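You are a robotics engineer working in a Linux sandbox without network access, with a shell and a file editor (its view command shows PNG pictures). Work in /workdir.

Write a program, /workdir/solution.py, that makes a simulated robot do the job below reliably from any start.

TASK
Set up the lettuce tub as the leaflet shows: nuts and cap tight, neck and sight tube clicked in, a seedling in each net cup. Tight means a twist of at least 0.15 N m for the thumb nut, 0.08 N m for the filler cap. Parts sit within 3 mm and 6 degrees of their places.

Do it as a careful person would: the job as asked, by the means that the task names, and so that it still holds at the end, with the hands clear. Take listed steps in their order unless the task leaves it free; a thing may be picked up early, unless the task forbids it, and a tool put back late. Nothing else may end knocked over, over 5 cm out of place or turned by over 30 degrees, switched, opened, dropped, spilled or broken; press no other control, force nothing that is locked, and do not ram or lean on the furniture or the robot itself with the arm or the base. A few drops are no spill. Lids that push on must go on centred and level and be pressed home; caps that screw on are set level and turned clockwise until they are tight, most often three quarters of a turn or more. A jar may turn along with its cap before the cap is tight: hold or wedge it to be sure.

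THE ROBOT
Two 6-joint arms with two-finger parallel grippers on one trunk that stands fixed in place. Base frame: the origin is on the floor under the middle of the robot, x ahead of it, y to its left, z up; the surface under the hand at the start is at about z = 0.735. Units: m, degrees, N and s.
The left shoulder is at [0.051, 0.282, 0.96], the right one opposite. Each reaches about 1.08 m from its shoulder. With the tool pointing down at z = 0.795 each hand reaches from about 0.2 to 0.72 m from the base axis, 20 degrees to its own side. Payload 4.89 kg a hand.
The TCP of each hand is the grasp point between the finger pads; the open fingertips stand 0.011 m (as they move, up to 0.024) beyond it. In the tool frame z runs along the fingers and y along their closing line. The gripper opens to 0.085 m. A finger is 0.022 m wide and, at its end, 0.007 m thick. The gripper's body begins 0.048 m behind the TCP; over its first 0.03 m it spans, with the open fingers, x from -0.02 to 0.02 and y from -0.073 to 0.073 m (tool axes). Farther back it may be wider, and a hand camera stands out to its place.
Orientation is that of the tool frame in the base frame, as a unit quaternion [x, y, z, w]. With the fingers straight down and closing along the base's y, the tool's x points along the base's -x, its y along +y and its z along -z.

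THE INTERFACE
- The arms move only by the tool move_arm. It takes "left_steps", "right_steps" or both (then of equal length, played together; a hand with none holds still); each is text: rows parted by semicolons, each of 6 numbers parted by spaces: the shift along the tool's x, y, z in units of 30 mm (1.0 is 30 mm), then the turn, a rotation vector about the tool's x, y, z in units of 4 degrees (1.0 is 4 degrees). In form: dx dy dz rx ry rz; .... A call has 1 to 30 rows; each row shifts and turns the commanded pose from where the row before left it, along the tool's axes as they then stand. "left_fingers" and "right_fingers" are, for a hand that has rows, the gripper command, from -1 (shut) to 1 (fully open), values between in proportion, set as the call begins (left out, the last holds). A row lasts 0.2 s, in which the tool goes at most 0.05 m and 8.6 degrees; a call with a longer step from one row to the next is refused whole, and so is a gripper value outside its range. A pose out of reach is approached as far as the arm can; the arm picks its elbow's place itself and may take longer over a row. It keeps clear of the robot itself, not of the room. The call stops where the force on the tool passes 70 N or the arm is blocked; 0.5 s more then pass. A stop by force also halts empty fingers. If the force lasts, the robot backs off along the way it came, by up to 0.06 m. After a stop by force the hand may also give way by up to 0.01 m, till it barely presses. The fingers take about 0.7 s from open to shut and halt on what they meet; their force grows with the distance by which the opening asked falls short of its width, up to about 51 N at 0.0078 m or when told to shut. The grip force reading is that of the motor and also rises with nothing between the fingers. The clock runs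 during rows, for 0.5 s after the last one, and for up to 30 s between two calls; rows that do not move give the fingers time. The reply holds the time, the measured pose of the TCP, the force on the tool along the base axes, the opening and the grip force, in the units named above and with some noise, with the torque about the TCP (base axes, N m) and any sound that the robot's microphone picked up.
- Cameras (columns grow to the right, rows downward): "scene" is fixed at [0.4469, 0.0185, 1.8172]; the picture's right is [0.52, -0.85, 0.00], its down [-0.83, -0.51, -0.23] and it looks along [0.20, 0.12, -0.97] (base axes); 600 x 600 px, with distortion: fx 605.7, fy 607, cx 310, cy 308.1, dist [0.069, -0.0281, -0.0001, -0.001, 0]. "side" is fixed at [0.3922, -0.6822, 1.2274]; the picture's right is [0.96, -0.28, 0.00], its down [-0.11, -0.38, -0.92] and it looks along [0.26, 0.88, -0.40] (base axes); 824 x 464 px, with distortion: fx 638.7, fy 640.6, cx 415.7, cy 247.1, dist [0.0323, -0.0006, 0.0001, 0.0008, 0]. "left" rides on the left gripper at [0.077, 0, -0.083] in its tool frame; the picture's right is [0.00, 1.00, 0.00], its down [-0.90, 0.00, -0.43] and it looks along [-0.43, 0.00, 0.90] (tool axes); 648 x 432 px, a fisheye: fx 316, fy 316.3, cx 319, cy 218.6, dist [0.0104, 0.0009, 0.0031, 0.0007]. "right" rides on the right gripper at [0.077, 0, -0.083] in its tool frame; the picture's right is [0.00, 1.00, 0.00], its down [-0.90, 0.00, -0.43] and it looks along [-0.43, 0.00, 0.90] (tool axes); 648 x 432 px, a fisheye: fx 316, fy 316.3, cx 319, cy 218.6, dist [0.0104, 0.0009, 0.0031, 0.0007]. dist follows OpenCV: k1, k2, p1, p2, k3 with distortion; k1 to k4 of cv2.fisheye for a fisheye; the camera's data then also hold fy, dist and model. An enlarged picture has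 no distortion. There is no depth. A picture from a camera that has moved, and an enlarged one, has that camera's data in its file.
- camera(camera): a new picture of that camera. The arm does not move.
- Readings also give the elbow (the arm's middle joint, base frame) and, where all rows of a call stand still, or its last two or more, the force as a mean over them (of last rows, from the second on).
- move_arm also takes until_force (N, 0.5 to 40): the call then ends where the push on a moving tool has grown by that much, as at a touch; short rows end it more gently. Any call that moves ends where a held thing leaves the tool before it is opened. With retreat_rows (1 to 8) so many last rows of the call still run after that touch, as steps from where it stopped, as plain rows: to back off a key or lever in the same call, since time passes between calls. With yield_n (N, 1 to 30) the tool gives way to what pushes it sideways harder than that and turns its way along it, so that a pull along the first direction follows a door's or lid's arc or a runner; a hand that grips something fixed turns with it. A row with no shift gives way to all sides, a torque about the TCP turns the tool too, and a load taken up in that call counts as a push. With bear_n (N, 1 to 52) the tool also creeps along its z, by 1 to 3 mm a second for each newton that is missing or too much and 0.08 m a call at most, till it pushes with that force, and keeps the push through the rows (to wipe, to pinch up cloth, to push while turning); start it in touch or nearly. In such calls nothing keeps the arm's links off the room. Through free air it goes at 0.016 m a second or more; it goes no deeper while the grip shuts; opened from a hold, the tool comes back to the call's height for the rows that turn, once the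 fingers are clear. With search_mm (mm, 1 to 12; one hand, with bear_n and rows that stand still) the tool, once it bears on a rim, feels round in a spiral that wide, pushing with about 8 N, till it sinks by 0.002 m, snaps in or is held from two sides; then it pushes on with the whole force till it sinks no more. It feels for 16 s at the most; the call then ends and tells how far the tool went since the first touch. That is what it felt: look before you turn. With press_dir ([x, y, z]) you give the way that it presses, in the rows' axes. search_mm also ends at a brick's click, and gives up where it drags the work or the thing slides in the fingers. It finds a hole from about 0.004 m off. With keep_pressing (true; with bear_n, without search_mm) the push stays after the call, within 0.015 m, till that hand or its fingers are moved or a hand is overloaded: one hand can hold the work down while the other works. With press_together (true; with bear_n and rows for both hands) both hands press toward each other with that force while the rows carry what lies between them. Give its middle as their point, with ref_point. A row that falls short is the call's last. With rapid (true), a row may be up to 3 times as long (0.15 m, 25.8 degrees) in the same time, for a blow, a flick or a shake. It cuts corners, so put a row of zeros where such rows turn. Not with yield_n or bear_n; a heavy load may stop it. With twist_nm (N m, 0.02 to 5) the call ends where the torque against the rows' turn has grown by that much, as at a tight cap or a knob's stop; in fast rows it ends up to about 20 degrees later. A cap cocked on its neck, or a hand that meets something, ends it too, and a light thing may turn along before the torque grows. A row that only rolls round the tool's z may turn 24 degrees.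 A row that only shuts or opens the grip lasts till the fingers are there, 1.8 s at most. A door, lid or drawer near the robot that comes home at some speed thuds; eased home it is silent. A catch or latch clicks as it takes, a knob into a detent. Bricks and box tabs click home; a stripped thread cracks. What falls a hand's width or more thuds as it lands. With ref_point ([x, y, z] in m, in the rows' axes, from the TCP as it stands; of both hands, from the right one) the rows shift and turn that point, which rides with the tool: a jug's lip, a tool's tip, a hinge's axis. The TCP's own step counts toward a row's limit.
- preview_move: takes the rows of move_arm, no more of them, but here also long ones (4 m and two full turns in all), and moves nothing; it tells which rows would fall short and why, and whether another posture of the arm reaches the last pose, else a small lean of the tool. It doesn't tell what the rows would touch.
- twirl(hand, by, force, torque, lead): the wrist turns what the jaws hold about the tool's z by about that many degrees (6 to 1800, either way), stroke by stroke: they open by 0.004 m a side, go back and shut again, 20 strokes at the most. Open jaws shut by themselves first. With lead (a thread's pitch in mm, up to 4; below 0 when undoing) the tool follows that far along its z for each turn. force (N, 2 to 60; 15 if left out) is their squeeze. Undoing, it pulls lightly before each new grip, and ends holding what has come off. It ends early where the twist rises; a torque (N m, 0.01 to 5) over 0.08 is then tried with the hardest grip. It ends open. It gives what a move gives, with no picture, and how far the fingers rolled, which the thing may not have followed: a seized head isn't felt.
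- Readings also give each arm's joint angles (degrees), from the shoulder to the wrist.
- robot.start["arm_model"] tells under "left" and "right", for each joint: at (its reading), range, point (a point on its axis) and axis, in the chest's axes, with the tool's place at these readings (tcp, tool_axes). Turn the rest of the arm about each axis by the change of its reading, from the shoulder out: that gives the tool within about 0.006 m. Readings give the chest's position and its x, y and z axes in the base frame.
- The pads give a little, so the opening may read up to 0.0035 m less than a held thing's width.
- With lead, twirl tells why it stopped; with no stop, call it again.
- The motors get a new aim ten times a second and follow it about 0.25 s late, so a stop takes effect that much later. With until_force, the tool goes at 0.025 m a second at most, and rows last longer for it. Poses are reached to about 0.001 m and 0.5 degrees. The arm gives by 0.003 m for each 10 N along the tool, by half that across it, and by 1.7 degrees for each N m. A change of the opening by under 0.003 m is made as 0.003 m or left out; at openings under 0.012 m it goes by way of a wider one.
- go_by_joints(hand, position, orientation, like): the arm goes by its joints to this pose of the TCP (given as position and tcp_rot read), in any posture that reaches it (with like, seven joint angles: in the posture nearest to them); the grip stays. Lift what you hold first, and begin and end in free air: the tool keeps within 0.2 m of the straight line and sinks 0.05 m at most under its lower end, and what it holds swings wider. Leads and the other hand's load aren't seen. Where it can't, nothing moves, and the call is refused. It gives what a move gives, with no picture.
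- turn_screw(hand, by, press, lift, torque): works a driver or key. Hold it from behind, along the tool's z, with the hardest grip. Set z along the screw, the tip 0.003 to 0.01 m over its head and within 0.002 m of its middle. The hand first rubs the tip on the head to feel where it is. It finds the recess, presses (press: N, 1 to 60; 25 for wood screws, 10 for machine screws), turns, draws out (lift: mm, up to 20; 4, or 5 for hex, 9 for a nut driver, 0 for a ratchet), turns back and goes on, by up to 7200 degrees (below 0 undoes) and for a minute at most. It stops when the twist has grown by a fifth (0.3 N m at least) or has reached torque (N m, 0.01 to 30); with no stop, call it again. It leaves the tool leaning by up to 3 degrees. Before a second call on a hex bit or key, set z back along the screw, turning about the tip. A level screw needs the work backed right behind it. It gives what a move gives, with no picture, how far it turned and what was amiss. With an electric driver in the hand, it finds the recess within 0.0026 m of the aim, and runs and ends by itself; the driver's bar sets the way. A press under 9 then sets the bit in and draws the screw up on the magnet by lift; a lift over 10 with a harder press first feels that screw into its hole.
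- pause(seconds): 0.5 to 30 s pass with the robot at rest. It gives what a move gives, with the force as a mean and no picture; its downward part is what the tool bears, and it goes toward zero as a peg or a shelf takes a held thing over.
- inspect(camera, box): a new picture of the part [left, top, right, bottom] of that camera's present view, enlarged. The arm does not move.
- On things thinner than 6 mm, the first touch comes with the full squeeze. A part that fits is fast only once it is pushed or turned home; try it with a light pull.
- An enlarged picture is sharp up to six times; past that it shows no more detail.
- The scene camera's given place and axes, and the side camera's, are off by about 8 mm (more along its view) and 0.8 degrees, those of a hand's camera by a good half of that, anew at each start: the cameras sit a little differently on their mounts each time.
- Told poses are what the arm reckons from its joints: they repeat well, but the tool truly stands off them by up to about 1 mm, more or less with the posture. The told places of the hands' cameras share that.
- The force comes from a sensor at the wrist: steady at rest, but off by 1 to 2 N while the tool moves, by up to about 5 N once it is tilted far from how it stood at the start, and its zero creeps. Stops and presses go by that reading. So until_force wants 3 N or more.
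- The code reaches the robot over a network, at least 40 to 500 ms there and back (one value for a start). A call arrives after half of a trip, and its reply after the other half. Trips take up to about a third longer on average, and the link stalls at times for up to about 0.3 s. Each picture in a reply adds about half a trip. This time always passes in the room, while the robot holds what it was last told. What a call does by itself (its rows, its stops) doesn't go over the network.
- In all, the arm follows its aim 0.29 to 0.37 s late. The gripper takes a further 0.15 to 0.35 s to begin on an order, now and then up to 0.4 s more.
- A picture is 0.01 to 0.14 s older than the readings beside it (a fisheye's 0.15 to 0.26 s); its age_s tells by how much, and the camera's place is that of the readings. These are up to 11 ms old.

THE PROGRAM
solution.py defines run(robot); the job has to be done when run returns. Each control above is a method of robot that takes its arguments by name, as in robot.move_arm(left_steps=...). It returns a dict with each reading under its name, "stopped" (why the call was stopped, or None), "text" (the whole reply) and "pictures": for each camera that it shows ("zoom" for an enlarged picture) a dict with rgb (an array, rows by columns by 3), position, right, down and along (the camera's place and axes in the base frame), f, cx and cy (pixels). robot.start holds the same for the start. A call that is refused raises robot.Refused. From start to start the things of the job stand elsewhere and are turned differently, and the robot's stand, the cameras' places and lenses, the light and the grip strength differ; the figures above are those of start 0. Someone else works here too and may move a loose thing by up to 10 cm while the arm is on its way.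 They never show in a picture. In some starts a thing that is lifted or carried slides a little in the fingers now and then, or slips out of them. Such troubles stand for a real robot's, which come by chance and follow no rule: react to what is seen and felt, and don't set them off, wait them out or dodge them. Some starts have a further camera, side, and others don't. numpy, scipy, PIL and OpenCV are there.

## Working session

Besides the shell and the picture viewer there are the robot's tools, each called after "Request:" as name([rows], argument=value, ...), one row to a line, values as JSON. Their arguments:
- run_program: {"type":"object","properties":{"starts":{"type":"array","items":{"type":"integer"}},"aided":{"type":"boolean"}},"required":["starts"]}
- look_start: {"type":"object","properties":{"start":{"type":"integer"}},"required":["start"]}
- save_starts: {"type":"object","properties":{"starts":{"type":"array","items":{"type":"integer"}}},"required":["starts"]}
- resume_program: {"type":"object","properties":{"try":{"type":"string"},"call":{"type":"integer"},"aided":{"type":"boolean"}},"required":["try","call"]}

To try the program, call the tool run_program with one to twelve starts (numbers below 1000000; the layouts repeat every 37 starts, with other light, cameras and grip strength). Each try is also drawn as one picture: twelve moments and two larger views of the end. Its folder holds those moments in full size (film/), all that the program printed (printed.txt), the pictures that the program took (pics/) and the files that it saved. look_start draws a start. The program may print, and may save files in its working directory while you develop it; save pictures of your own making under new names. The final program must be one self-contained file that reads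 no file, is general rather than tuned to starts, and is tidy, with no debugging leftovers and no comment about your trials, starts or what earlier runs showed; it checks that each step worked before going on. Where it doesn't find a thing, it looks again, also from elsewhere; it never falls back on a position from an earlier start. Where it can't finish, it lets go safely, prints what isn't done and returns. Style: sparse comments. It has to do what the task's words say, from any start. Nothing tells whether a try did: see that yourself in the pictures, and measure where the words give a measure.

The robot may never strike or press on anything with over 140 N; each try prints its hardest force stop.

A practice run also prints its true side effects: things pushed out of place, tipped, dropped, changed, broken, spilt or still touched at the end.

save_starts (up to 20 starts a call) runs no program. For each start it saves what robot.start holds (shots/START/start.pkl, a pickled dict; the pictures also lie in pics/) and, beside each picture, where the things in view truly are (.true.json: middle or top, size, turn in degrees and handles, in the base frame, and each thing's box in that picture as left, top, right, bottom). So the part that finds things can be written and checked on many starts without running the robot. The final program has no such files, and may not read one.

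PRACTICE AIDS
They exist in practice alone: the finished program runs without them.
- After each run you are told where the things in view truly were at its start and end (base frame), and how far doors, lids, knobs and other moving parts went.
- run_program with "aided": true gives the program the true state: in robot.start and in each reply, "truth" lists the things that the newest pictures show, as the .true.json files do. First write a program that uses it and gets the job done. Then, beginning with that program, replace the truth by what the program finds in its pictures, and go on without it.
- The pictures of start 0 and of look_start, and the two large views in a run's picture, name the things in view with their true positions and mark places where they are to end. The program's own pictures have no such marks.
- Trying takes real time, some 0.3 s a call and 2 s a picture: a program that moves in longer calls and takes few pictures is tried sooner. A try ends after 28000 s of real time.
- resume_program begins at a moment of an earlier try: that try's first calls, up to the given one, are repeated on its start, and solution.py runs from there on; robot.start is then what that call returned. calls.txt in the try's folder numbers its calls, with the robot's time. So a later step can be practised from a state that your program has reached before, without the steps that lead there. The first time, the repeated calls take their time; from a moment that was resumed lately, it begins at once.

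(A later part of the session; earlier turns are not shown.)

```bash
cd /workdir && grep -h 'load seedling' runs/020_start{3,5}/log.txt | cut -c1-125 | awk 'NR%2==1' | head -20; for s in 1 2 5 9; do grep -B14 'missed the net cup' runs/020_start$s/log.txt | grep -e ' plan ' -e "fingers': 0.[01]" -e confirm | sed -e 's/  */ /g' -e 's/F \[[^]]*\]//' -e 's/net cup//' -e 's/ cost.*//' | cut -c1-130; done
```

```text
1271.6 #429 load seedling@[46.2 87.9 30.5] t0 s0.06 [-0.12 -0.15 -0.05] [-0.07  0.67 -0.13] shows 0.88 view 103
1310.7 #453 load seedling@[45.7 87.5 31.3] t1 s0.06 [-0.16  0.03 -0.74] [-0.14  0.69 -0.15] shows 0.88 view 112
1348.1 #476 load seedling@[45.8 87.5 30. ] t1 s0.03 [-0.71 -0.04 -0.08] [0.05 1.24 0.03] shows 0.88 view 121
1396.1 #505 load seedling@[49.1 87.8 24.4] t4 s0.74 [-5.36  0.41  5.89] [-0.02  3.89  0.1 ] shows 0.81 view 130
1468.2 #543 load seedling@[ 47.5 -36.3  26.9] t3 s0.71 [-2.91  0.16  3.21] [ 0.38  3.36 -0.2 ] shows 0.98 view 140
1555.1 #588 load seedling@[-44.5  27.   28.8] t1 s0.69 [-1.03  0.62  1.35] [0.07 0.84 0.08] shows 0.96 view 150
1598.8 #611 load seedling@[-47.5 -39.8  79.6] t5 s0.00 [ 0.75 -0.18 -0.11] [ 0.08  5.75 -0.01] shows 0.92 view 156
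1643.4 #637 load seedling@[-46.7 -37.1  79.5] t3 s0.02 [ 0.33 -0.27 -0.25] [-0.27  2.76 -0.06] shows 0.96 view 165
1683.3 #660 load seedling@[-46.2 -37.2  79.9] t3 s0.01 [ 0.1  -0.14 -0.77] [0.1  3.42 0.02] shows 0.92 view 174
1722.8 #683 load seedling@[-46.9 -38.2  79.3] t5 s0.01 [ 0.07 -0.1  -0.45] [0.02 4.87 0.02] shows 0.92 view 183
1766.4 #709 load seedling@[-47.7 -40.5  80. ] t7 s0.00 [-0.76 -0.06 -0.27] [-0.09  7.11  0.02] shows 0.92 view 192
1811.7 #736 load seedling@[-46.7 -37.4  78.4] t4 s-0.00 [-0.2  -0.16 -0.41] [ 0.1   4.06 -0.14] shows 0.92 view 201
1854.3 #761 load seedling@[-45.8 -37.9  79.5] t3 s0.01 [-0.92 -0.09  0.2 ] [-0.17  2.94  0.03] shows 0.92 view 210
1900.2 #788 load seedling@[-47. -37.  80.] t2 s-0.00 [ 0.52 -0.18 -0.26] [-0.18  2.65 -0.02] shows 0.96 view 219
1476.0 #498 load seedling@[45.4 24.4 32.5] t2 s0.20 [-0.09 -0.1  -2.58] [ 0.2   2.28 -0.17] shows 0.81 view 123
1521.1 #523 load seedling@[48.6 26.4 26.9] t1 s0.64 [-1.42 -1.07  3.17] [ 0.04  1.06 -0.04] shows 0.83 view 132
1572.6 #550 load seedling@[ 48.1 -34.2  79.3] t4 s0.08 [0.56 0.04 0.51] [-0.21 -3.79  0.03] shows 0.94 view 138
1650.7 #591 load seedling@[-40.9  87.1  27.7] t2 s0.66 [-5.17  0.17  2.91] [ 0.16  1.97 -0.06] shows 0.73 view 151
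1706.5 #620 load seedling@[-49.8  20.5  79.8] t6 s0.01 [ 3.42 -0.78 -0.73] [0.05 5.28 0.02] shows 0.98 view 157
1800.8 #667 load seedling@[-47.6 -40.6  29. ] t7 s0.02 [ 1.31 -0.01  0.32] [ 0.06  6.57 -0.11] shows 0.88 view 171
1230.8 #376 plan cup@[ 88.3 -299.7 -70. ] t0 s0.87 0 -> right lean -10 width 49 open 62
1234.6 #378 confirm cup@[ 88. -299.9 -70. ] t0 s0.89 [-0.25 -0.14 -0. ] shows 1.00
 #381 move r 1 {'fingers': 0.07} [ 84.7 -299.3 -7.2]  w48.8 g0.1 stopped in row 1 (right hand): the held thing left the tool; the 
1262.4 #394 plan cup@[ -25.6 -321. -70. ] t0 s0.97 0 -> left lean -10 width 49 open 62
1272.9 #398 confirm cup@[ -25.5 -320.2 -70. ] t0 s0.87 [ 0.1 0.86 -0. ] shows 1.00
 #401 move l 1 {'fingers': 0.07} [ -27.8 -319.3 -10.6]  w45.2 g0.1 
1434.7 #478 plan cup@[ 87.5 -301.6 -70. ] t0 s0.86 0 -> right lean 0 width 49 open 62
1438.2 #480 confirm cup@[ 87.9 -299.2 -70. ] t0 s0.89 [0.48 2.36 0. ] shows 1.00
 #483 move r 1 {'fingers': 0.07} [ 87.9 -299.4 -9.5]  w46.0 g0.4 stopped in row 1 (right hand): the held thing left the tool; the 
1092.0 #338 plan cup@[-194.1 -40.8 -64.9] t72 s0.00 1 -> left lean -10 width 49 open 62
1092.0 #338 plan cup@[-205.2 -37.9 -64.9] t72 s0.00 1 -> left lean -10 width 49 open 62
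1092.0 #338 plan cup@[-216.2 -41. -64.9] t72 s0.00 1 -> right lean -10 width 49 open 62
1092.0 #338 plan cup@[-224.2 -49.1 -64.9] t72 s0.00 1 -> right lean -45 width 52 open 65
1092.0 #338 plan cup@[ 232.9 -277.3 -65.4] t72 s0.91 0 -> right lean -72 width 52 open 65
1106.8 #340 confirm cup@[ 232.8 -277.4 -68. ] t72 s0.90 [ 0.01 -0.17 -2.83] shows 1.00
 #344 move r 1 {'fingers': 0.14} [ 266.7 -281.5 -43.9]  w49.2 g0.4 
1136.3 #357 plan cup@[-224.2 -49.1 -64.9] t72 s0.00 1 -> right lean -45 width 52 open 65
1136.3 #357 plan cup@[ 233.4 -280.4 -64.9] t73 s0.92 0 -> right lean -72 width 52 open 65
1150.3 #359 confirm cup@[ 233.3 -280.3 -67.8] t73 s0.90 [-0.07 0.02 -3.07] shows 1.00
 #366 move r 1 {'fingers': 0.14} [ 266.5 -284.6 -43.8]  w49.2 g2.2 
1296.9 #440 plan cup@[-205.2 -37.9 -64.9] t72 s0.00 1 -> left lean -10 width 49 open 62
1296.9 #440 plan cup@[-216.2 -41. -64.9] t72 s0.00 1 -> right lean -10 width 49 open 62
1296.9 #440 plan cup@[-224.2 -49.1 -64.9] t72 s0.00 1 -> right lean -45 width 52 open 65
1296.9 #440 plan cup@[ 234.2 -281.9 -65.4] t72 s0.93 0 -> right lean -72 width 52 open 65
1311.6 #442 confirm cup@[ 234.2 -282. -67.6] t72 s0.91 [-0. -0.07 -2.38] shows 1.00
 #447 move r 1 {'fingers': 0.14} [ 268. -286.8 -43.5]  w49.6 g1.4 
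1274.8 #397 plan cup@[-187.9 -348. -78.9] t0 s0.94 0 -> right lean 0 width 49 open 62
1278.6 #399 confirm cup@[-188.2 -348.3 -78.9] t0 s0.89 [-0.29 -0.36 -0. ] shows 1.00
 #402 move r 1 {'fingers': 0.07} [-187.9 -348. -19.7]  w45.2 g0.1 
1149.8 #331 plan cup@[ 84.6 -302. -70. ] t0 s0.87 0 -> left lean -10 width 49 open 62
1159.3 #334 confirm cup@[ 84.7 -300.6 -70. ] t0 s0.80 [ 0.04 1.38 -0. ] shows 1.00
 #339 move l 1 {'fingers': 0.07} [ 82. -299.4 -10.6]  w45.2 g0.1 
```

```bash
cd /workdir && ls && wc -l src/*.py && ls runs | tail -20
```

```text
__pycache__
build.sh
dev
exp
pics
runs
sh.sh
shots
solution.py
src
start0
tmp
tools_sheet.py
   68 src/0_base.py
  276 src/1_shapes.py
  225 src/2_vision.py
  250 src/3_bench.py
  136 src/4_arm.py
  103 src/5_plan.py
  338 src/6_hands.py
  177 src/7_job.py
 1573 total
017_start9
018_start4
019_start0
019_start1
019_start10
019_start11
019_start2
019_start3
019_start5
019_start6
019_start7
019_start8
019_start9
020_start1
020_start10
020_start2
020_start3
020_start5
020_start8
020_start9
```

```bash
cd /workdir && cat src/0_base.py src/1_shapes.py
```

```text
"""Sets up the lettuce tub in the leaflet's order, with the two hand cameras as the only eyes."""
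import re
from contextlib import suppress
from copy import copy
from functools import lru_cache
from itertools import product

import cv2
import numpy as np
from scipy.ndimage import gaussian_filter1d
from scipy.spatial.transform import Rotation

MM = 0.001
UP = np.array([0.0, 0.0, 1.0])
RNG = np.random.default_rng(0)


class Trouble(Exception):
    """A step did not work."""


# ---------------------------------------------------------------- geometry

def norm(v):
    return np.linalg.norm(v, axis=-1)


def unit(v):
    return v / np.maximum(norm(v), 1e-12)[..., None]


def dot(a, b):
    return np.sum(a * b, axis=-1)


def turn(vector):
    """Rotation matrices of rotation vectors in degrees."""
    return Rotation.from_rotvec(vector, degrees=True).as_matrix()


def turn_of(matrix):
    return Rotation.from_matrix(matrix).as_rotvec(degrees=True)


def angle(a, b):
    return np.degrees(np.arctan2(norm(np.cross(a, b)), dot(a, b)))


def frame(z, x):
    """Axes with this z, and with x as near to the given one as can be."""
    z, x = np.broadcast_arrays(unit(z), x)
    y = unit(np.cross(z, x + [1e-7, 2e-7, 0]))
    return np.stack([np.cross(y, z), y, z], -1)


def heading(degrees):
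    a = np.radians(degrees)
    return np.stack([np.cos(a), np.sin(a), 0 * a], -1)


def leaning(tilt, azimuth):
    t = np.radians(tilt)
    return np.sin(t)[..., None] * heading(azimuth) + np.cos(t)[..., None] * UP


def placed(points, p, R):
    """Points given in a frame, or in each of many frames, in the base frame."""
    return points @ np.swapaxes(R, -1, -2) + p[..., None, :]


# ---------------------------------------------------------------- shapes

# In the plane of log(red / green) and log(blue / green) each colour is a wedge: its direction, its half
# width at grey, how fast it widens, and its range, which is longer in shade. Then its log(lightness).
COLOURS = {
    'black': (125, 0.07, 0, (-0.12, 0.03), (-9, -0.22)),
    'dark': (200, 9, 0, (-9, 9), (-9, -0.8)),
    'soil': (-43, 0.05, 0.08, (0.08, 0.145), (-9, -0.3)),
    'leaf': (246, 0.0, 0.3, (0.25, 9), (-9, 9)),
    'green': (208, 0.0, 0.33, (0.25, 9), (-9, 9)),
    'yellow': (272, 0.0, 0.33, (0.2, 9), (-1.3, 9)),
    'orange': (-44, 0.0, 0.35, (0.39, 9), (-1.6, 9)),
    'white': (125, 0.095, 0, (-0.11, 0.15), (-0.55, 9)),
    'blue': (133, 0.05, 0.2, (0.2, 9), (-9, 9)),
}
TABLE_HUE = (-0.157, 0, -0.05)
BLACK, DARK, SOIL, LEAF, GREEN, YELLOW, ORANGE, WHITE, BLUE, PIT = range(len(COLOURS) + 1)


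def spread(weights, n):
    """n indices, spread in proportion to the weights."""
    total = np.cumsum(weights)
    return np.searchsorted(total, (np.arange(n) + 0.5) / n * total[-1])


class Lathe:
    """A solid of revolution about its z, given by its section: radius and height in mm."""

    def __init__(self, name, section, colours, rests=(), slotted=()):
        self.name, self.rests, self.slotted = name, rests, slotted
        self.section = np.array(section) * MM
        self.colours = np.resize(colours, len(section))
        self.palette = np.setdiff1d(self.colours, (DARK, PIT))
        self.radius, self.height = self.section.max(0)
        self.middle = UP * self.height / 2
        solid = np.zeros((1100, 300), np.uint8)
        cv2.fillPoly(solid, [np.round(self.section * 1e4 + [0, 20]).astype(np.int32)], 1)
        self.solid = solid > 0
        self.core = cv2.erode(solid, np.ones((3, 3), np.uint8)) > 0
        self.hull = np.array([r * heading(a) + h * UP for r, h in self.section for a in np.arange(0.0, 360, 24)])
        around = np.pad(solid[::5, ::5], ((156, 160), (0, 160)))
        self.distances = cv2.distanceTransform(1 - around, cv2.DIST_L2, 0) / 2 - 0.25

    def distance(self, local):
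        """How far points are from the solid, in mm and up to about 80."""
        rows, columns = self.distances.shape
        return self.distances[np.clip(2 * local[..., 2] + 160.5, 0, rows - 1).astype(int),
                              np.clip(2 * norm(local[..., :2]) + 0.5, 0, columns - 1).astype(int)]

    def sole(self, tilt):
        """Height of the middle over a level top that it rests on."""
        t = np.radians(np.asarray(tilt))[..., None]
        r, h = self.section.T
        return np.max(r * np.sin(t) + (self.height / 2 - h) * np.cos(t), -1)

    def surface(self, face, along, around):
        """Points, outward normals, and tangents round and along the axis."""
        start = self.section[face]
        dr, dh = (np.roll(self.section, -1, 0) - self.section)[face].T
        out = heading(around)
        points = (start[:, 0] + along * dr)[:, None] * out + (start[:, 1] + along * dh)[:, None] * UP
        normal = unit(dh[:, None] * out - dr[:, None] * UP)
        return points, normal, np.cross(UP, out), unit(dr[:, None] * out + dh[:, None] * UP)

    def crosses(self, solid, points, rays, steps):
        trail = points[:, None] + rays[:, None] * steps[:, None]
        r = np.clip(norm(trail[..., :2]) * 1e4 + 0.5, 0, 299).astype(int)
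        h = np.clip(trail[..., 2] * 1e4 + 20.5, 0, 1099).astype(int)
        return solid[h, r].any(1)

    @lru_cache(None)
    def look(self, tilt):
        """Edges, and spots within and round the outline, seen from this tilt towards x."""
        eye = self.middle + 0.2 * leaning(tilt, 0.0)
        steps = np.geomspace(0.4 * MM, self.height + self.radius, 50)
        edges, faces = [], []
        for i, ((r, h), (r2, h2)) in enumerate(zip(self.section, np.roll(self.section, -1, 0))):
            n = int(r * 3000)
            edges += [(i, 0, 360 * k / n, 0) for k in range(n)]
            n = int(np.hypot(r2 - r, h2 - h) / (2 * MM)) + 1
            faces += [(i, (k + 0.5) / n, a + 7 * k, np.hypot(r2 - r, h2 - h) * (r + r2) / n)
                      for k in range(n) for a in range(0, 360, 15)]
            cosine = (r + (r2 - r) / (h2 - h) * (eye[2] - h)) / max(eye[0], 1e-9) if h2 > h + MM else 2
            if abs(cosine) < 1:
                edges += [(i, (k + 0.5) / n, s * np.degrees(np.arccos(cosine)), 1) for k in range(n) for s in (-1, 1)]
        face, along, around, limb = np.array(edges).T
        points, _, ring, line = self.surface(face.astype(int), along, around)
        tangent = np.where(limb[:, None] > 0, line, ring)
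        rays = unit(eye - points)
        side = unit(np.cross(tangent, rays))
        filled = [self.crosses(self.solid, points + s * 0.6 * MM * side, rays, np.r_[-steps, steps]) for s in (-1, 1)]
        outward = side * (1.0 * filled[0] - filled[1])[:, None]
        colour = np.where(self.colours == DARK, self.colours[0], self.colours)
        colour = np.where(np.roll(colour, 1) == PIT, PIT, colour)[face.astype(int)]
        outward[colour == PIT] = heading(around[colour == PIT])
        seen = ~self.crosses(self.core, points, rays, steps) & (norm(np.cross(tangent, rays)) > 0.25)
        seen &= colour != LEAF
        outward[dot(outward, (points - self.middle) * [1, 1, 0.01]) < -0.1 * MM] = 0
        rim = spread(seen * norm(outward) * norm(np.cross(tangent, rays)) + 1e-9, 36)
        outer = points[rim] + outward[rim] * np.resize([1.5 * MM, 3 * MM], (36, 1)), colour[rim]
        edges = [v[seen] for v in (points, tangent, outward, colour)]

        face, along, around, area = np.array(faces).T
        points, normal, _, _ = self.surface(face.astype(int), along, around)
        rays = unit(eye - points)
        shown = area * (np.maximum(dot(normal, rays), 0) * ~self.crosses(self.core, points, rays, steps) + 1e-6)
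        shown[np.isin(face, self.slotted)] /= 8
        colour = self.colours[face.astype(int)]
        inner = spread(shown / np.sqrt(np.bincount(colour, shown)[colour]), 48)
        return edges, (np.r_[points[inner], outer[0]], np.r_[colour[inner], outer[1]])

    def facing(self, p, R, eye):
        sight = eye - p - R[..., 2] * self.height / 2
        return 4 * np.round(angle(sight, R[..., 2]) / 4).astype(int), frame(R[..., 2], sight)

    def edges(self, p, R, eye):
        """Points, tangents, outward directions (zero within the outline) and colours."""
        tilt, axes = self.facing(p, R, eye)
        points, tangent, outward, colour = self.look(int(tilt))[0]
        return placed(points, p, axes), tangent @ axes.T, outward @ axes.T, colour

    def spots(self, p, R, eye):
        """For many poses: 48 points that show the given colours, then 36 that do not."""
        tilt, axes = self.facing(p, R, eye)
        tilts, index = np.unique(tilt, return_inverse=True)
        points, colour = map(np.array, zip(*[self.look(int(t))[1] for t in tilts]))
        return placed(points[index], p, axes), colour[index]


def outline(half_x, half_y):
    """Points and outward normals round a rectangle given in mm."""
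    points, normals = [], []
    for side, (depth, half) in enumerate([(half_x, half_y), (half_y, half_x)] * 2):
        out, along = heading(90.0 * side), heading(90.0 * side + 90)
        for t in np.linspace(9 - half, half - 9, int(half / 3)):
            points.append(depth * out + t * along)
            normals.append(out)
    return np.array(points) * MM, np.array(normals)


def circle(x, y, radius):
    """Points and inward normals round a hole given in mm."""
    out = heading(np.linspace(0, 360, int(14 + radius), endpoint=False))
    return ([x, y, 0] + radius * out) * MM, -out


def box_distance(local, box):
    """How far points are from a box given by its ranges of x, y and z."""
    beyond = np.maximum(np.array(box[::2]) - local, local - np.array(box[1::2]))
    return norm(np.maximum(beyond, 0)) + np.minimum(beyond.max(-1), 0)


class Plate:
    """A box with its top at its own z = 0, given in mm by half its length and width and by its depth."""

    def __init__(self, name, colour, size, holes=(), lathes=(), boxes=()):
        x, y, depth = size
        self.name, self.colour, self.lathes = name, colour, lathes
        self.middle, self.radius = np.zeros(3), np.hypot(x, y) * MM
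        self.boxes = boxes or [(-x, x, -y, y, -depth, 0)]
        self.hull = np.array(list(product(np.linspace(-x, x, 9), np.linspace(-y, y, 13), (0, -depth)))) * MM
        rim, outward = outline(x, y)
        self.rim, self.outward = map(np.concatenate, zip((rim, outward), *[circle(*hole) for hole in holes]))
        inner = np.array(list(product(np.linspace(5 - x, x - 5, 7), np.linspace(5 - y, y - 5, 9), [0])))
        for *at, radius in holes:
            inner = inner[norm(inner[:, :2] - at) > radius + 3]
        gaps = np.array([(*at, 0) for *at, radius in holes if radius > 5] * 2).reshape(-1, 3)
        outer = (rim + 5 * MM * outward)[spread(np.ones(len(rim)), 36 - len(gaps))]
        self.marks = np.r_[inner[spread(np.ones(len(inner)), 48)] * MM, gaps * MM, outer]

    def distance(self, local):
        return np.min([box_distance(local, box) for box in self.boxes], 0)

    def edges(self, p, R, eye):
        sight = (eye - p) @ R
        clean = dot(sight - self.rim, self.outward) < 0
        out = self.outward[clean] @ R.T
        found = [(placed(self.rim[clean], p, R), np.cross(R[:, 2], out), out, np.full(len(out), self.colour))]
        for lathe, place in self.lathes:
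            points, tangent, outward, colour = lathe.edges(p + R @ place * MM, R, eye)
            seen = (points - p) @ R[:, 2] > -15 * MM
            found.append([v[seen] for v in (points, tangent, 0 * outward, colour)])
        return [np.concatenate(v) for v in zip(*found)]

    def spots(self, p, R, eye):
        return placed(self.marks, p, R), np.full((len(p), len(self.marks)), self.colour)


STUDS = [(0, 128), (0, -128)]
RING_AT, NECK_AT = (-52, -100), (52, -100)
CUPS_AT = list(product((46, -46), (88, 26, -36)))
THREAD = 6  # mm that a nut or the cap runs down

STUD = Lathe('stud', [(0, 0), (8.6, 0), (8.6, 30), (3.1, 30), (3.1, 45.8), (2.1, 46.8), (0, 46.8)], BLUE)
TUB = Plate('tub', BLUE, (85.05, 139.8, 71), lathes=[(STUD, (*at, -29)) for at in STUDS],
            boxes=[(-85, -80, -140, 140, -71, 1), (80, 85, -140, 140, -71, 1), (-85, 85, -140, -135, -71, 1),
                   (-85, 85, 135, 140, -71, 1), (-9, 9, 119, 137, -71, 1), (-9, 9, -137, -119, -71, 1),
                   (-3, 3, 125, 131, 0, 18), (-3, 3, -131, -125, 0, 18), (-85, 85, -140, 140, -71, -67.5)])
LID = Plate('lid', WHITE, (87, 142, 4),
            holes=[(*at, 3.5) for at in STUDS] + [(*at, 21) for at in CUPS_AT] + [(*NECK_AT, 12.1), (*RING_AT, 7.4)],
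            boxes=[(-87, 87, -142, 142, -4, 0), (-6, 6, -31, 31, 0, 24)])
LEAFLET = Plate('leaflet', WHITE, (148.5, 210, 1), boxes=[(-154, 158, -218, 218, -130, 5)])

FLOAT = Lathe('float', [(0, 0), (15, 0), (15, 26.3), (12.1, 29.4), (2.5, 29.4), (2.5, 94.5), (0, 97)], ORANGE,
              rests=(0, 95))
NUT = Lathe('thumb nut', [(0, 0), (3.2, 0), (8, 0), (8, 3), (12.6, 3), (12.6, 15), (3.2, 15), (0, 15)],
            [PIT] + [BLACK] * 5 + [PIT] * 2, rests=(0, 20, 45, 90, 135, 180))
TUBE = Lathe('sight tube', [(5, 0), (7.2, 0), (7.2, 5.9), (11.6, 5.9), (11.6, 11.1), (9, 11.1), (9, 30.8), (9, 50.9),
                            (9, 63), (8, 64), (0, 64), (0, 58), (5, 58)], WHITE, rests=(0, 93))
NECK = Lathe('filler neck', [(9.85, 0), (11.9, 0), (11.9, 7.5), (18.1, 7.5), (18.1, 10.4), (12.85, 10.4), (12.85, 25),
                             (9.85, 25)], [GREEN] * 7 + [DARK], rests=(0, 25, 50, 110, 180))
CAP = Lathe('filler cap', [(13.3, 0), (17.4, 0), (17.4, 14.2), (16.6, 15.3), (0, 15.3), (0, 13.3), (13.3, 13.3)],
            YELLOW, rests=(0, 22, 90, 180))
CUP = Lathe('net cup', [(0, 0), (14.6, 0), (21.3, 34.4), (26, 34.4), (26, 36.9), (23.5, 36.9), (23.5, 46.4),
                        (20.4, 46.4), (19.2, 33), (13, 3), (0, 3)], BLACK, rests=(0, 20, 72, 180), slotted=(1, 8))
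SEEDLING = Lathe('seedling', [(0, 0), (12.2, 0), (17.4, 50.7), (6, 50.7), (15, 70), (8, 80), (0, 80)],
                 [SOIL] * 3 + [LEAF] * 3 + [SOIL], rests=(0, 84))
CROWN = Lathe('leaves', [(0, 58), (10, 58), (21, 70), (21, 79), (12, 84), (0, 84)], LEAF)

# what shows of a cup in the lid, and of a seedling in a cup
COLLAR = Lathe('net cup', [(20.4, 34.4), (26, 34.4), (26, 36.9), (23.5, 36.9), (23.5, 46.4), (20.4, 46.4)], DARK)
SPROUT = Lathe('seedling', [(0, 45), (16.8, 45), (17.4, 50.7), (6, 50.7), (15, 70), (8, 80), (0, 80)],
               SEEDLING.colours)
MARKS = {FLOAT: FLOAT, CUP: COLLAR, SEEDLING: SPROUT}


class Thing:
    """A shape with its place p and axes R, how well it matched a picture, and how coarse that was."""

    def __init__(self, shape, p, R):
        self.shape, self.p, self.R = shape, p, R
        self.score, self.grain = 0.0, np.inf

    @property
    def axis(self):
        return self.R[:, 2]

    @property
    def tilt(self):
        return angle(self.axis, UP)

    @property
    def middle(self):
        return self.p + self.R @ self.shape.middle

    @property
    def hull(self):
        return placed(self.shape.hull, self.p, self.R)

    def at(self, x, y, z):
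        return self.p + self.R @ [x, y, z] * MM

    def local(self, points):
        return (points - self.p) @ self.R / MM

    def distance(self, points):
        return self.shape.distance(self.local(points))

    def seen_from(self, p, R):
        return Thing(self.shape, (self.p - p) @ R, R.T @ self.R)

    def carried_by(self, p, R):
        return Thing(self.shape, p + R @ self.p, R @ self.R)

    def overlaps(self, other):
        return norm(self.middle - other.middle) < 0.7 * (self.shape.radius + other.shape.radius)

    def meets(self, other):
        """Whether the two cannot both be where they are thought to be."""
        core = self.p + np.linspace(0.2, 0.8, 7)[:, None] * self.shape.height * self.axis
        return other.distance(core).min() < 4

    def copy(self, shape=None):
        return Thing(shape or self.shape, self.p, self.R)
```

```bash
cd /workdir && cat src/6_hands.py
```

```text
# ---------------------------------------------------------------- looking, taking and putting down

TILES = [(-200, 150), (110, 130), (-40, 330), (120, -160), (130, -440), (-190, -440), (-200, -140)]
SPOTS = list(product((-205, -275), (-60, -150, 30, -240, 120, -330)))


class Hands:
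    """Both arms at the bench. One works while the other is parked."""

    def __init__(self, robot):
        self.bench, self.sounds = None, []
        self.left, self.right = Arm(robot, 'left', self.sounds), Arm(robot, 'right', self.sounds)
        self.arm, self.way, self.views, self.flopped = self.right, None, [], []

    @property
    def arms(self):
        return [self.arm, self.left if self.arm is self.right else self.right]

    def room(self, p, R):
        """The least gap in mm that the hand and its load have in each pose."""
        arm = self.arm
        if not self.bench:
            return (p[:, 2] - 0.98) / MM
        centres, radii = arm.body(p, R, arm.width)
        if arm.load:
            centres = np.concatenate([centres, placed(arm.load.hull, p, R)], 1)
            radii = np.r_[radii, 0 * arm.load.hull[:, 0]]
        carried = self.bench.lid if arm.load and arm.load.shape is LID else None
        return np.min(self.bench.clearance(centres, carried) - radii, 1)

    def travel(self, p, R, opening=None):
        """Goes straight if the way is free, else up, across and down, and no higher than it must."""
        arm = self.arm
        rolls = arm.roll(arm.p, arm.R), arm.roll(p, R)

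        def route(count, top, bow):
            t = np.linspace(0, 1, count)
            points = arm.p + t[:, None] * (p - arm.p)
            points[:, 2] = np.linspace(max(arm.p[2], top), max(p[2], top), count)
            z = unit(arm.R[:, 2] + t[:, None] * (R[:, 2] - arm.R[:, 2]))
            inward = bow * np.sin(np.pi * t) + np.clip(0.006 - 1.2 * arm.wrist(points, z)[2], 0, 0.03)
            points += inward[:, None] * unit((arm.shoulder - points) * [1, 1, 0])
            return points, arm.axes(points, z, rolls[0] + t * (rolls[1] - rolls[0]))

        spare = min(arm.spare(arm.p, arm.R[:, 2]) - 0.005, 0.002)
        for gap, top, bow in product((16, 7), min(arm.p[2], p[2]) + np.arange(0, 0.4, 0.02), (0, 0.08, -0.08)):
            points, axes = route(41, top, bow)
            if arm.spare(points, axes[..., 2]).min() > spare and self.room(points, axes).min() > gap:
                break
        else:
            raise Trouble('there is no free way for the hand')
        pace = (0.6 if arm.load else 1) * gap / 16
        length = norm(np.diff(points, axis=0)).sum()
        swing = norm(turn_of(np.swapaxes(axes[:-1], 1, 2) @ axes[1:])).sum()
        across = list(zip(*route(int(max(length / 0.06, swing / 15) / pace) + 2, top, bow)))

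        def upright(a, b, axes):
            count = int(norm(b - a) / 0.04 / pace) + 2
            return [(q, axes) for q in [*np.linspace(a, b, count)[1:], b, b]] if norm(b - a) > MM else []

        poses = upright(arm.p, *across[0]) + across[1:] + across[-1:] * 2 + upright(across[-1][0], p, R)
        arm.follow(*map(np.array, zip(*poses)), still=0, rapid=True, opening=opening)
        if not arm.stopped and 4 * MM < norm(arm.p - p) < 30 * MM:
            arm.line(p, R)
        if arm.stopped or norm(arm.p - p) > 12 * MM:
            raise Trouble(f'the hand did not arrive ({arm.stopped})')

    def park(self):
        arm = self.arm
        aside = min(self.bench.tub.p[1] + 0.33, 0.55) if arm is self.left and self.bench else 0.55 * arm.mirror
        p = np.array([0.37, aside, 1.08])
        self.travel(p, arm.axes(p, -UP, 0.0), OPEN)

    def use(self, arm):
        if arm is not self.arm:
            self.park()
            self.arm = arm

    def turn_to(self, point):
        """Changes arms where the other one reaches a point much better."""
        self.use(max(self.arms, key=lambda arm: min(arm.spare(point, -UP), 0.03) + 0.02 * (arm is self.arm)))

    def view(self, point, half, distance, roll=0.0, lean=0):
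        """Points the hand at a spot, as near to the way asked as it can, and takes a picture."""
        arm = self.arm
        z = np.repeat(-tilted(range(0, 56, 5), 30)[0][..., 2], 3, 0)
        extra = np.resize([0, 0.05, 0.1], len(z))
        p = point - (distance + extra)[:, None] * z
        R = arm.axes(p, z, np.full(len(z), roll))
        costs = angle(z, lean - UP) + 300 * extra + 1e3 * (arm.spare(p, z) < 0.02) + 1e3 * (self.room(p, R) < 25)
        best = np.argmin(costs)
        if costs[best] > 1e3:
            raise Trouble('the hand cannot get a view')
        self.travel(p[best], R[best], OPEN)
        return arm.look(point, half)

    # ------------------------------------------------------------ first look

    def find_tub(self):
        for x, y in ((0.66, 0.2), (0.6, -0.1), (0.45, 0.3)):
            view = self.view(np.array([x, y, 0.8]), 0.35, 0.3)
            pixels = np.argwhere(cv2.erode(view.evidence[BLUE] * ~view.blind, np.ones((9, 9))) > 200)[:, ::-1]
            if len(pixels) > 3000:
                ray = view.rays(np.median(pixels, 0))
                centre = view.eye + ray * (0.79 - view.eye[2]) / ray[2] + 0.025 * UP
                tub = locate(TUB, centre, 0.06, np.arange(-85.0, 90, 5), [view])
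                align(tub, [view], 20 * FLAT + [0, 0, 0, 0, 0, 5], reaches=(14, 10, 6, 4, 3))
                if tub.score > 0.7:
                    return tub
        raise Trouble('the tub is not in sight')

    def calibrate(self):
        """Learns how the hand's camera sits, from views of the tub. Returns the tub as this hand sees it."""
        tub, camera = self.bench.tub.copy(), self.arm.camera
        out = unit((tub.p - self.arm.shoulder) * [1, 1, 0])
        aside = np.cross(UP, out)
        views = [self.view(tub.p, 0.16, 0.18, roll, lean) for roll, lean in
                 ((0, 0), (110, 0), (40, 0.3 * out + 0.5 * aside), (-40, 0.3 * out - 0.5 * aside), (-110, 0))]
        for reaches in ((14, 10, 10, 6, 4, 2.5), (4, 2.5, 1.4, 1.2, 1.2)):
            rating = align(tub, views, np.array([20, 20, 1, 0.001, 0.001, 5]), reaches=reaches, camera=camera)
        if rating < 0.3:
            raise Trouble('the views of the tub do not agree')
        return tub

    def survey(self):
        self.use(self.left)
        self.bench = Bench(self.find_tub())
        self.bench = bench = Bench(self.calibrate())
        views = []
        for arm, tiles in ((self.left, TILES[:3]), (self.right, TILES[3:])):
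            self.use(arm)
            if arm is self.right:
                self.calibrate()
            seen = [self.view(bench.tub.at(x, y, -75), 0.2, 0.28) for x, y in tiles]
            balance(seen, placed(np.array(list(product(range(-350, -130, 20), range(-400, 400, 20), TABLE[5:]))) * MM,
                                 bench.tub.p, bench.tub.R))
            views += seen
        bench.find_leaflet(views)
        bench.find_lid(views[:3])
        for view in views:
            bench.scan(view)

    # ------------------------------------------------------------ single things

    def examine(self, thing):
        """Takes two close views. Returns the thing with its exact pose, or None if it is not there."""
        point, shape = thing.middle, thing.shape
        self.turn_to(point)
        first = np.copysign(50, self.arm.roll(self.arm.p, self.arm.R))
        half, distance = (0.22, 0.24) if shape is LID else (0.11, 0.15)
        self.views = [self.view(point, half, distance, roll) for roll in (first, -first)]
        return self.pick_out(shape, point)

    def pick_out(self, shape, point):
        bench = self.bench
        if shape is LID:
            bench.find_lid(self.views)
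        for view in self.views:
            bench.scan(view)
        if shape is LID:
            return bench.lid
        thing = min(bench.all(shape), key=lambda t: norm(t.middle - point) - 0.15 * t.score, default=None)
        if thing is None or norm(thing.middle - point) > 0.06:
            return None
        bench.study(thing, self.views)
        if thing.score < 0.55:
            bench.loose.remove(thing)
            return None
        return thing

    def look_around(self, point, roll=0.0):
        self.turn_to(point)
        view = self.view(point, 0.22, 0.27, roll)
        if not self.bench.lid:
            self.bench.find_lid([view])
        self.bench.scan(view)

    def flops(self, thing):
        return sum(thing.shape is other.shape and thing.overlaps(other) for other in self.flopped)

    def find(self, shape):
        """Examines the handiest part of a kind, and searches the table if none is known."""
        bench = self.bench
        places = [(bench.tub.at(x, y, -75), roll) for roll in (80.0, -80.0) for x, y in TILES + [(0, 0), (-200, 400)]]
        for _ in range(30):
            known = [t for t in bench.all(shape) if self.flops(t) < 2 or not places]
            if known:
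                thing = min(known, key=lambda t: norm(t.p - bench.tub.p) - t.score + self.flops(t) + t.tilt / 200)
                found = self.examine(thing)
                if found:
                    return found
                self.flopped.append(thing.copy())
                self.look_around(thing.middle)
            elif places:
                self.look_around(*places.pop(0))
        raise Trouble(f'no {shape.name} is in sight')

    def take(self, way):
        bench, arm, grip, thing, shape = self.bench, way.arm, way.grip, way.thing, way.thing.shape
        self.use(arm)
        p, R = grip.poses(thing.p, thing.R)
        self.travel(p + 0.055 * UP, R, grip.opening)
        self.way = way
        bench.confirm(thing, arm.look(thing.middle, max(0.06, shape.radius)), self.views)
        self.flopped.append(thing.copy())
        p, R = grip.poses(thing.p, thing.R)
        arm.adjust(p * [1, 1, 0] + arm.p * UP, R)
        if arm.feel_down(p[2], 6 * MM, 5):
            raise Trouble(f'the fingers met something at the {shape.name}')
        arm.adjust(p, R)
        if shape is SEEDLING:
            arm.grip(grip.ask + 4.5 * MM)
        arm.grip(grip.ask)
        if abs(arm.width - grip.width) > 6 * MM or arm.squeeze < 3 and shape is not SEEDLING:
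            raise Trouble(f'the grip missed the {shape.name}')
        self.flopped.pop()
        arm.load = thing.seen_from(arm.p + R[:, 1] * dot(R[:, 1], p - arm.p), R)
        if thing in bench.loose:
            bench.loose.remove(thing)
        self.lift()

    def lift(self):
        """Lifts the load, and first draws it out from under a neighbour if need be."""
        arm = self.arm
        column = arm.held.hull + np.arange(3, 60, 6)[:, None, None] * MM * UP
        shifts = np.r_[[0 * UP], 12 * MM * heading(np.arange(0, 360, 45.0))]
        gaps = [min([t.distance(column + shift).min() for t in self.bench.loose], default=9) for shift in shifts]
        if gaps[0] < 1.5 * (1 + (arm.load.shape is LID)) and max(gaps) > gaps[0] + 2:
            arm.line(arm.p + 4 * MM * UP)
            arm.line(arm.p + shifts[np.argmax(gaps)], step=0.004)
        arm.line(arm.p + 0.025 * UP, step=0.008, still=0)
        if arm.stopped:
            raise Trouble(f'the {arm.load.shape.name} did not come up ({arm.stopped})')

    def tool_for(self, goal):
        R = goal.R @ self.arm.load.R.T
        return goal.p - R @ self.arm.load.p, R

    def refit_load(self, view):
        arm = self.arm
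        held = arm.held
        view.screen([])
        slack = np.array([1.5, 0.5, 1.5, 4, 12, 0.3] if held.shape is NUT else [1.5, 0.3, 1.5, 0.3, 4, 0.3])
        settle(held, [view], slack, arm.R)
        align(held, [view], slack, arm.R)
        return held

    def holding(self):
        arm = self.arm
        if arm.load.shape is SEEDLING:
            return self.refit_load(arm.look(arm.held.middle, 0.06)).score > 0.4
        return arm.squeeze > 3 and arm.width > 3 * MM

    def let_go(self):
        arm = self.arm
        arm.grip(self.way.grip.opening)
        arm.load = self.way = None
        arm.line(arm.p + 0.06 * UP, step=0.015, still=0)

    def free_spots(self, thing):
        """Poses for a thing on the bare table: standing, and then lying so that it can be stood up from there."""
        bench, shape = self.bench, thing.shape
        spots = [bench.tub.at(x, y, TABLE[5]) for x, y in SPOTS]
        spots = [p for p in spots if all(norm(t.middle - p) > 0.075 + t.shape.height / 2 for t in bench.loose)][:5]
        standing = [Thing(shape, p, np.eye(3)) for p in spots]
        yield from standing
        tilt = min(shape.rests, key=lambda t: abs(t - 90))
        for p in spots:
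            lying = [Thing(shape, p + shape.sole(tilt) * UP - R @ shape.middle, R)
                     for R in turn(np.arange(0, 360, 30)[:, None] * UP) @ turn([0, tilt, 0])]
            ways = filter(None, [plan(bench, self.arms, t, standing, 180, [thing]) for t in lying])
            yield from [way.thing for way in sorted(ways, key=lambda way: way.cost)]

    def put_down(self, goal):
        arm = self.arm
        p, R = self.tool_for(goal)
        self.travel(p + 0.03 * UP, R)
        arm.feel_down(p[2] - (1 if goal.shape is SEEDLING else 5) * MM, 10 * MM, 3)
        thing = goal.copy()
        self.let_go()
        thing.score = 1.0
        if thing.shape is not LID:
            self.bench.loose.append(thing)

    def set_aside(self, thing, depth=0):
        """Stands a thing on a free spot, or else lays it there, or else clears a neighbour away."""
        bench, shape = self.bench, thing.shape
        way = plan(bench, self.arms, thing, self.free_spots(thing), 180)
        if way:
            self.take(way)
            self.put_down(way.goal)
            return
        others = sorted(set(bench.loose) - {thing}, key=lambda t: t.distance(thing.hull).min())[:3]
        for count in range(1, len(others) + 1) if depth < 2 else ():
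            if plan(bench, self.arms, thing, self.free_spots(thing), 180, others[:count]):
                other = self.examine(others[count - 1])
                return other and self.set_aside(other, depth + 1)
        self.flopped.append(thing.copy())
        raise Trouble(f'no grip fits the {shape.name} where it lies')

    def fetch(self, goal, lean):
        """Ends with a part in the hand, held so that it can go to the goal."""
        bench, shape = self.bench, goal.shape
        for _ in range(10):
            thing = self.find(shape)
            way = (thing.tilt < 1 or shape is LID) and plan(bench, self.arms, thing, [goal], lean)
            if way:
                return self.take(way)
            if thing.tilt < 1 and not self.flops(thing) and len(bench.all(shape)) > 1:
                self.flopped.append(thing.copy())
            elif shape is not LID:
                self.set_aside(thing)
        raise Trouble(f'the {shape.name} would not come to hand')

    def free_hand(self):
        """Puts back what the hand still holds."""
        arm = self.arm
        if arm.load:
            arm.line(arm.p + 0.05 * UP, step=0.008)
        if arm.load and self.holding():
            self.put_down(self.way.thing)
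        elif self.way:
            self.let_go()

    def recover(self):
        self.free_hand()
        self.look_around(self.arm.p * [1, 1, 0] + self.bench.ground(self.arm.p) * UP)

    def withdraw(self):
        with suppress(Trouble):
            self.free_hand()
        with suppress(Trouble):
            if self.arm.load:
                self.arm.feel_down(self.bench.ground(self.arm.p), force=3)
                self.let_go()
            self.park()
```

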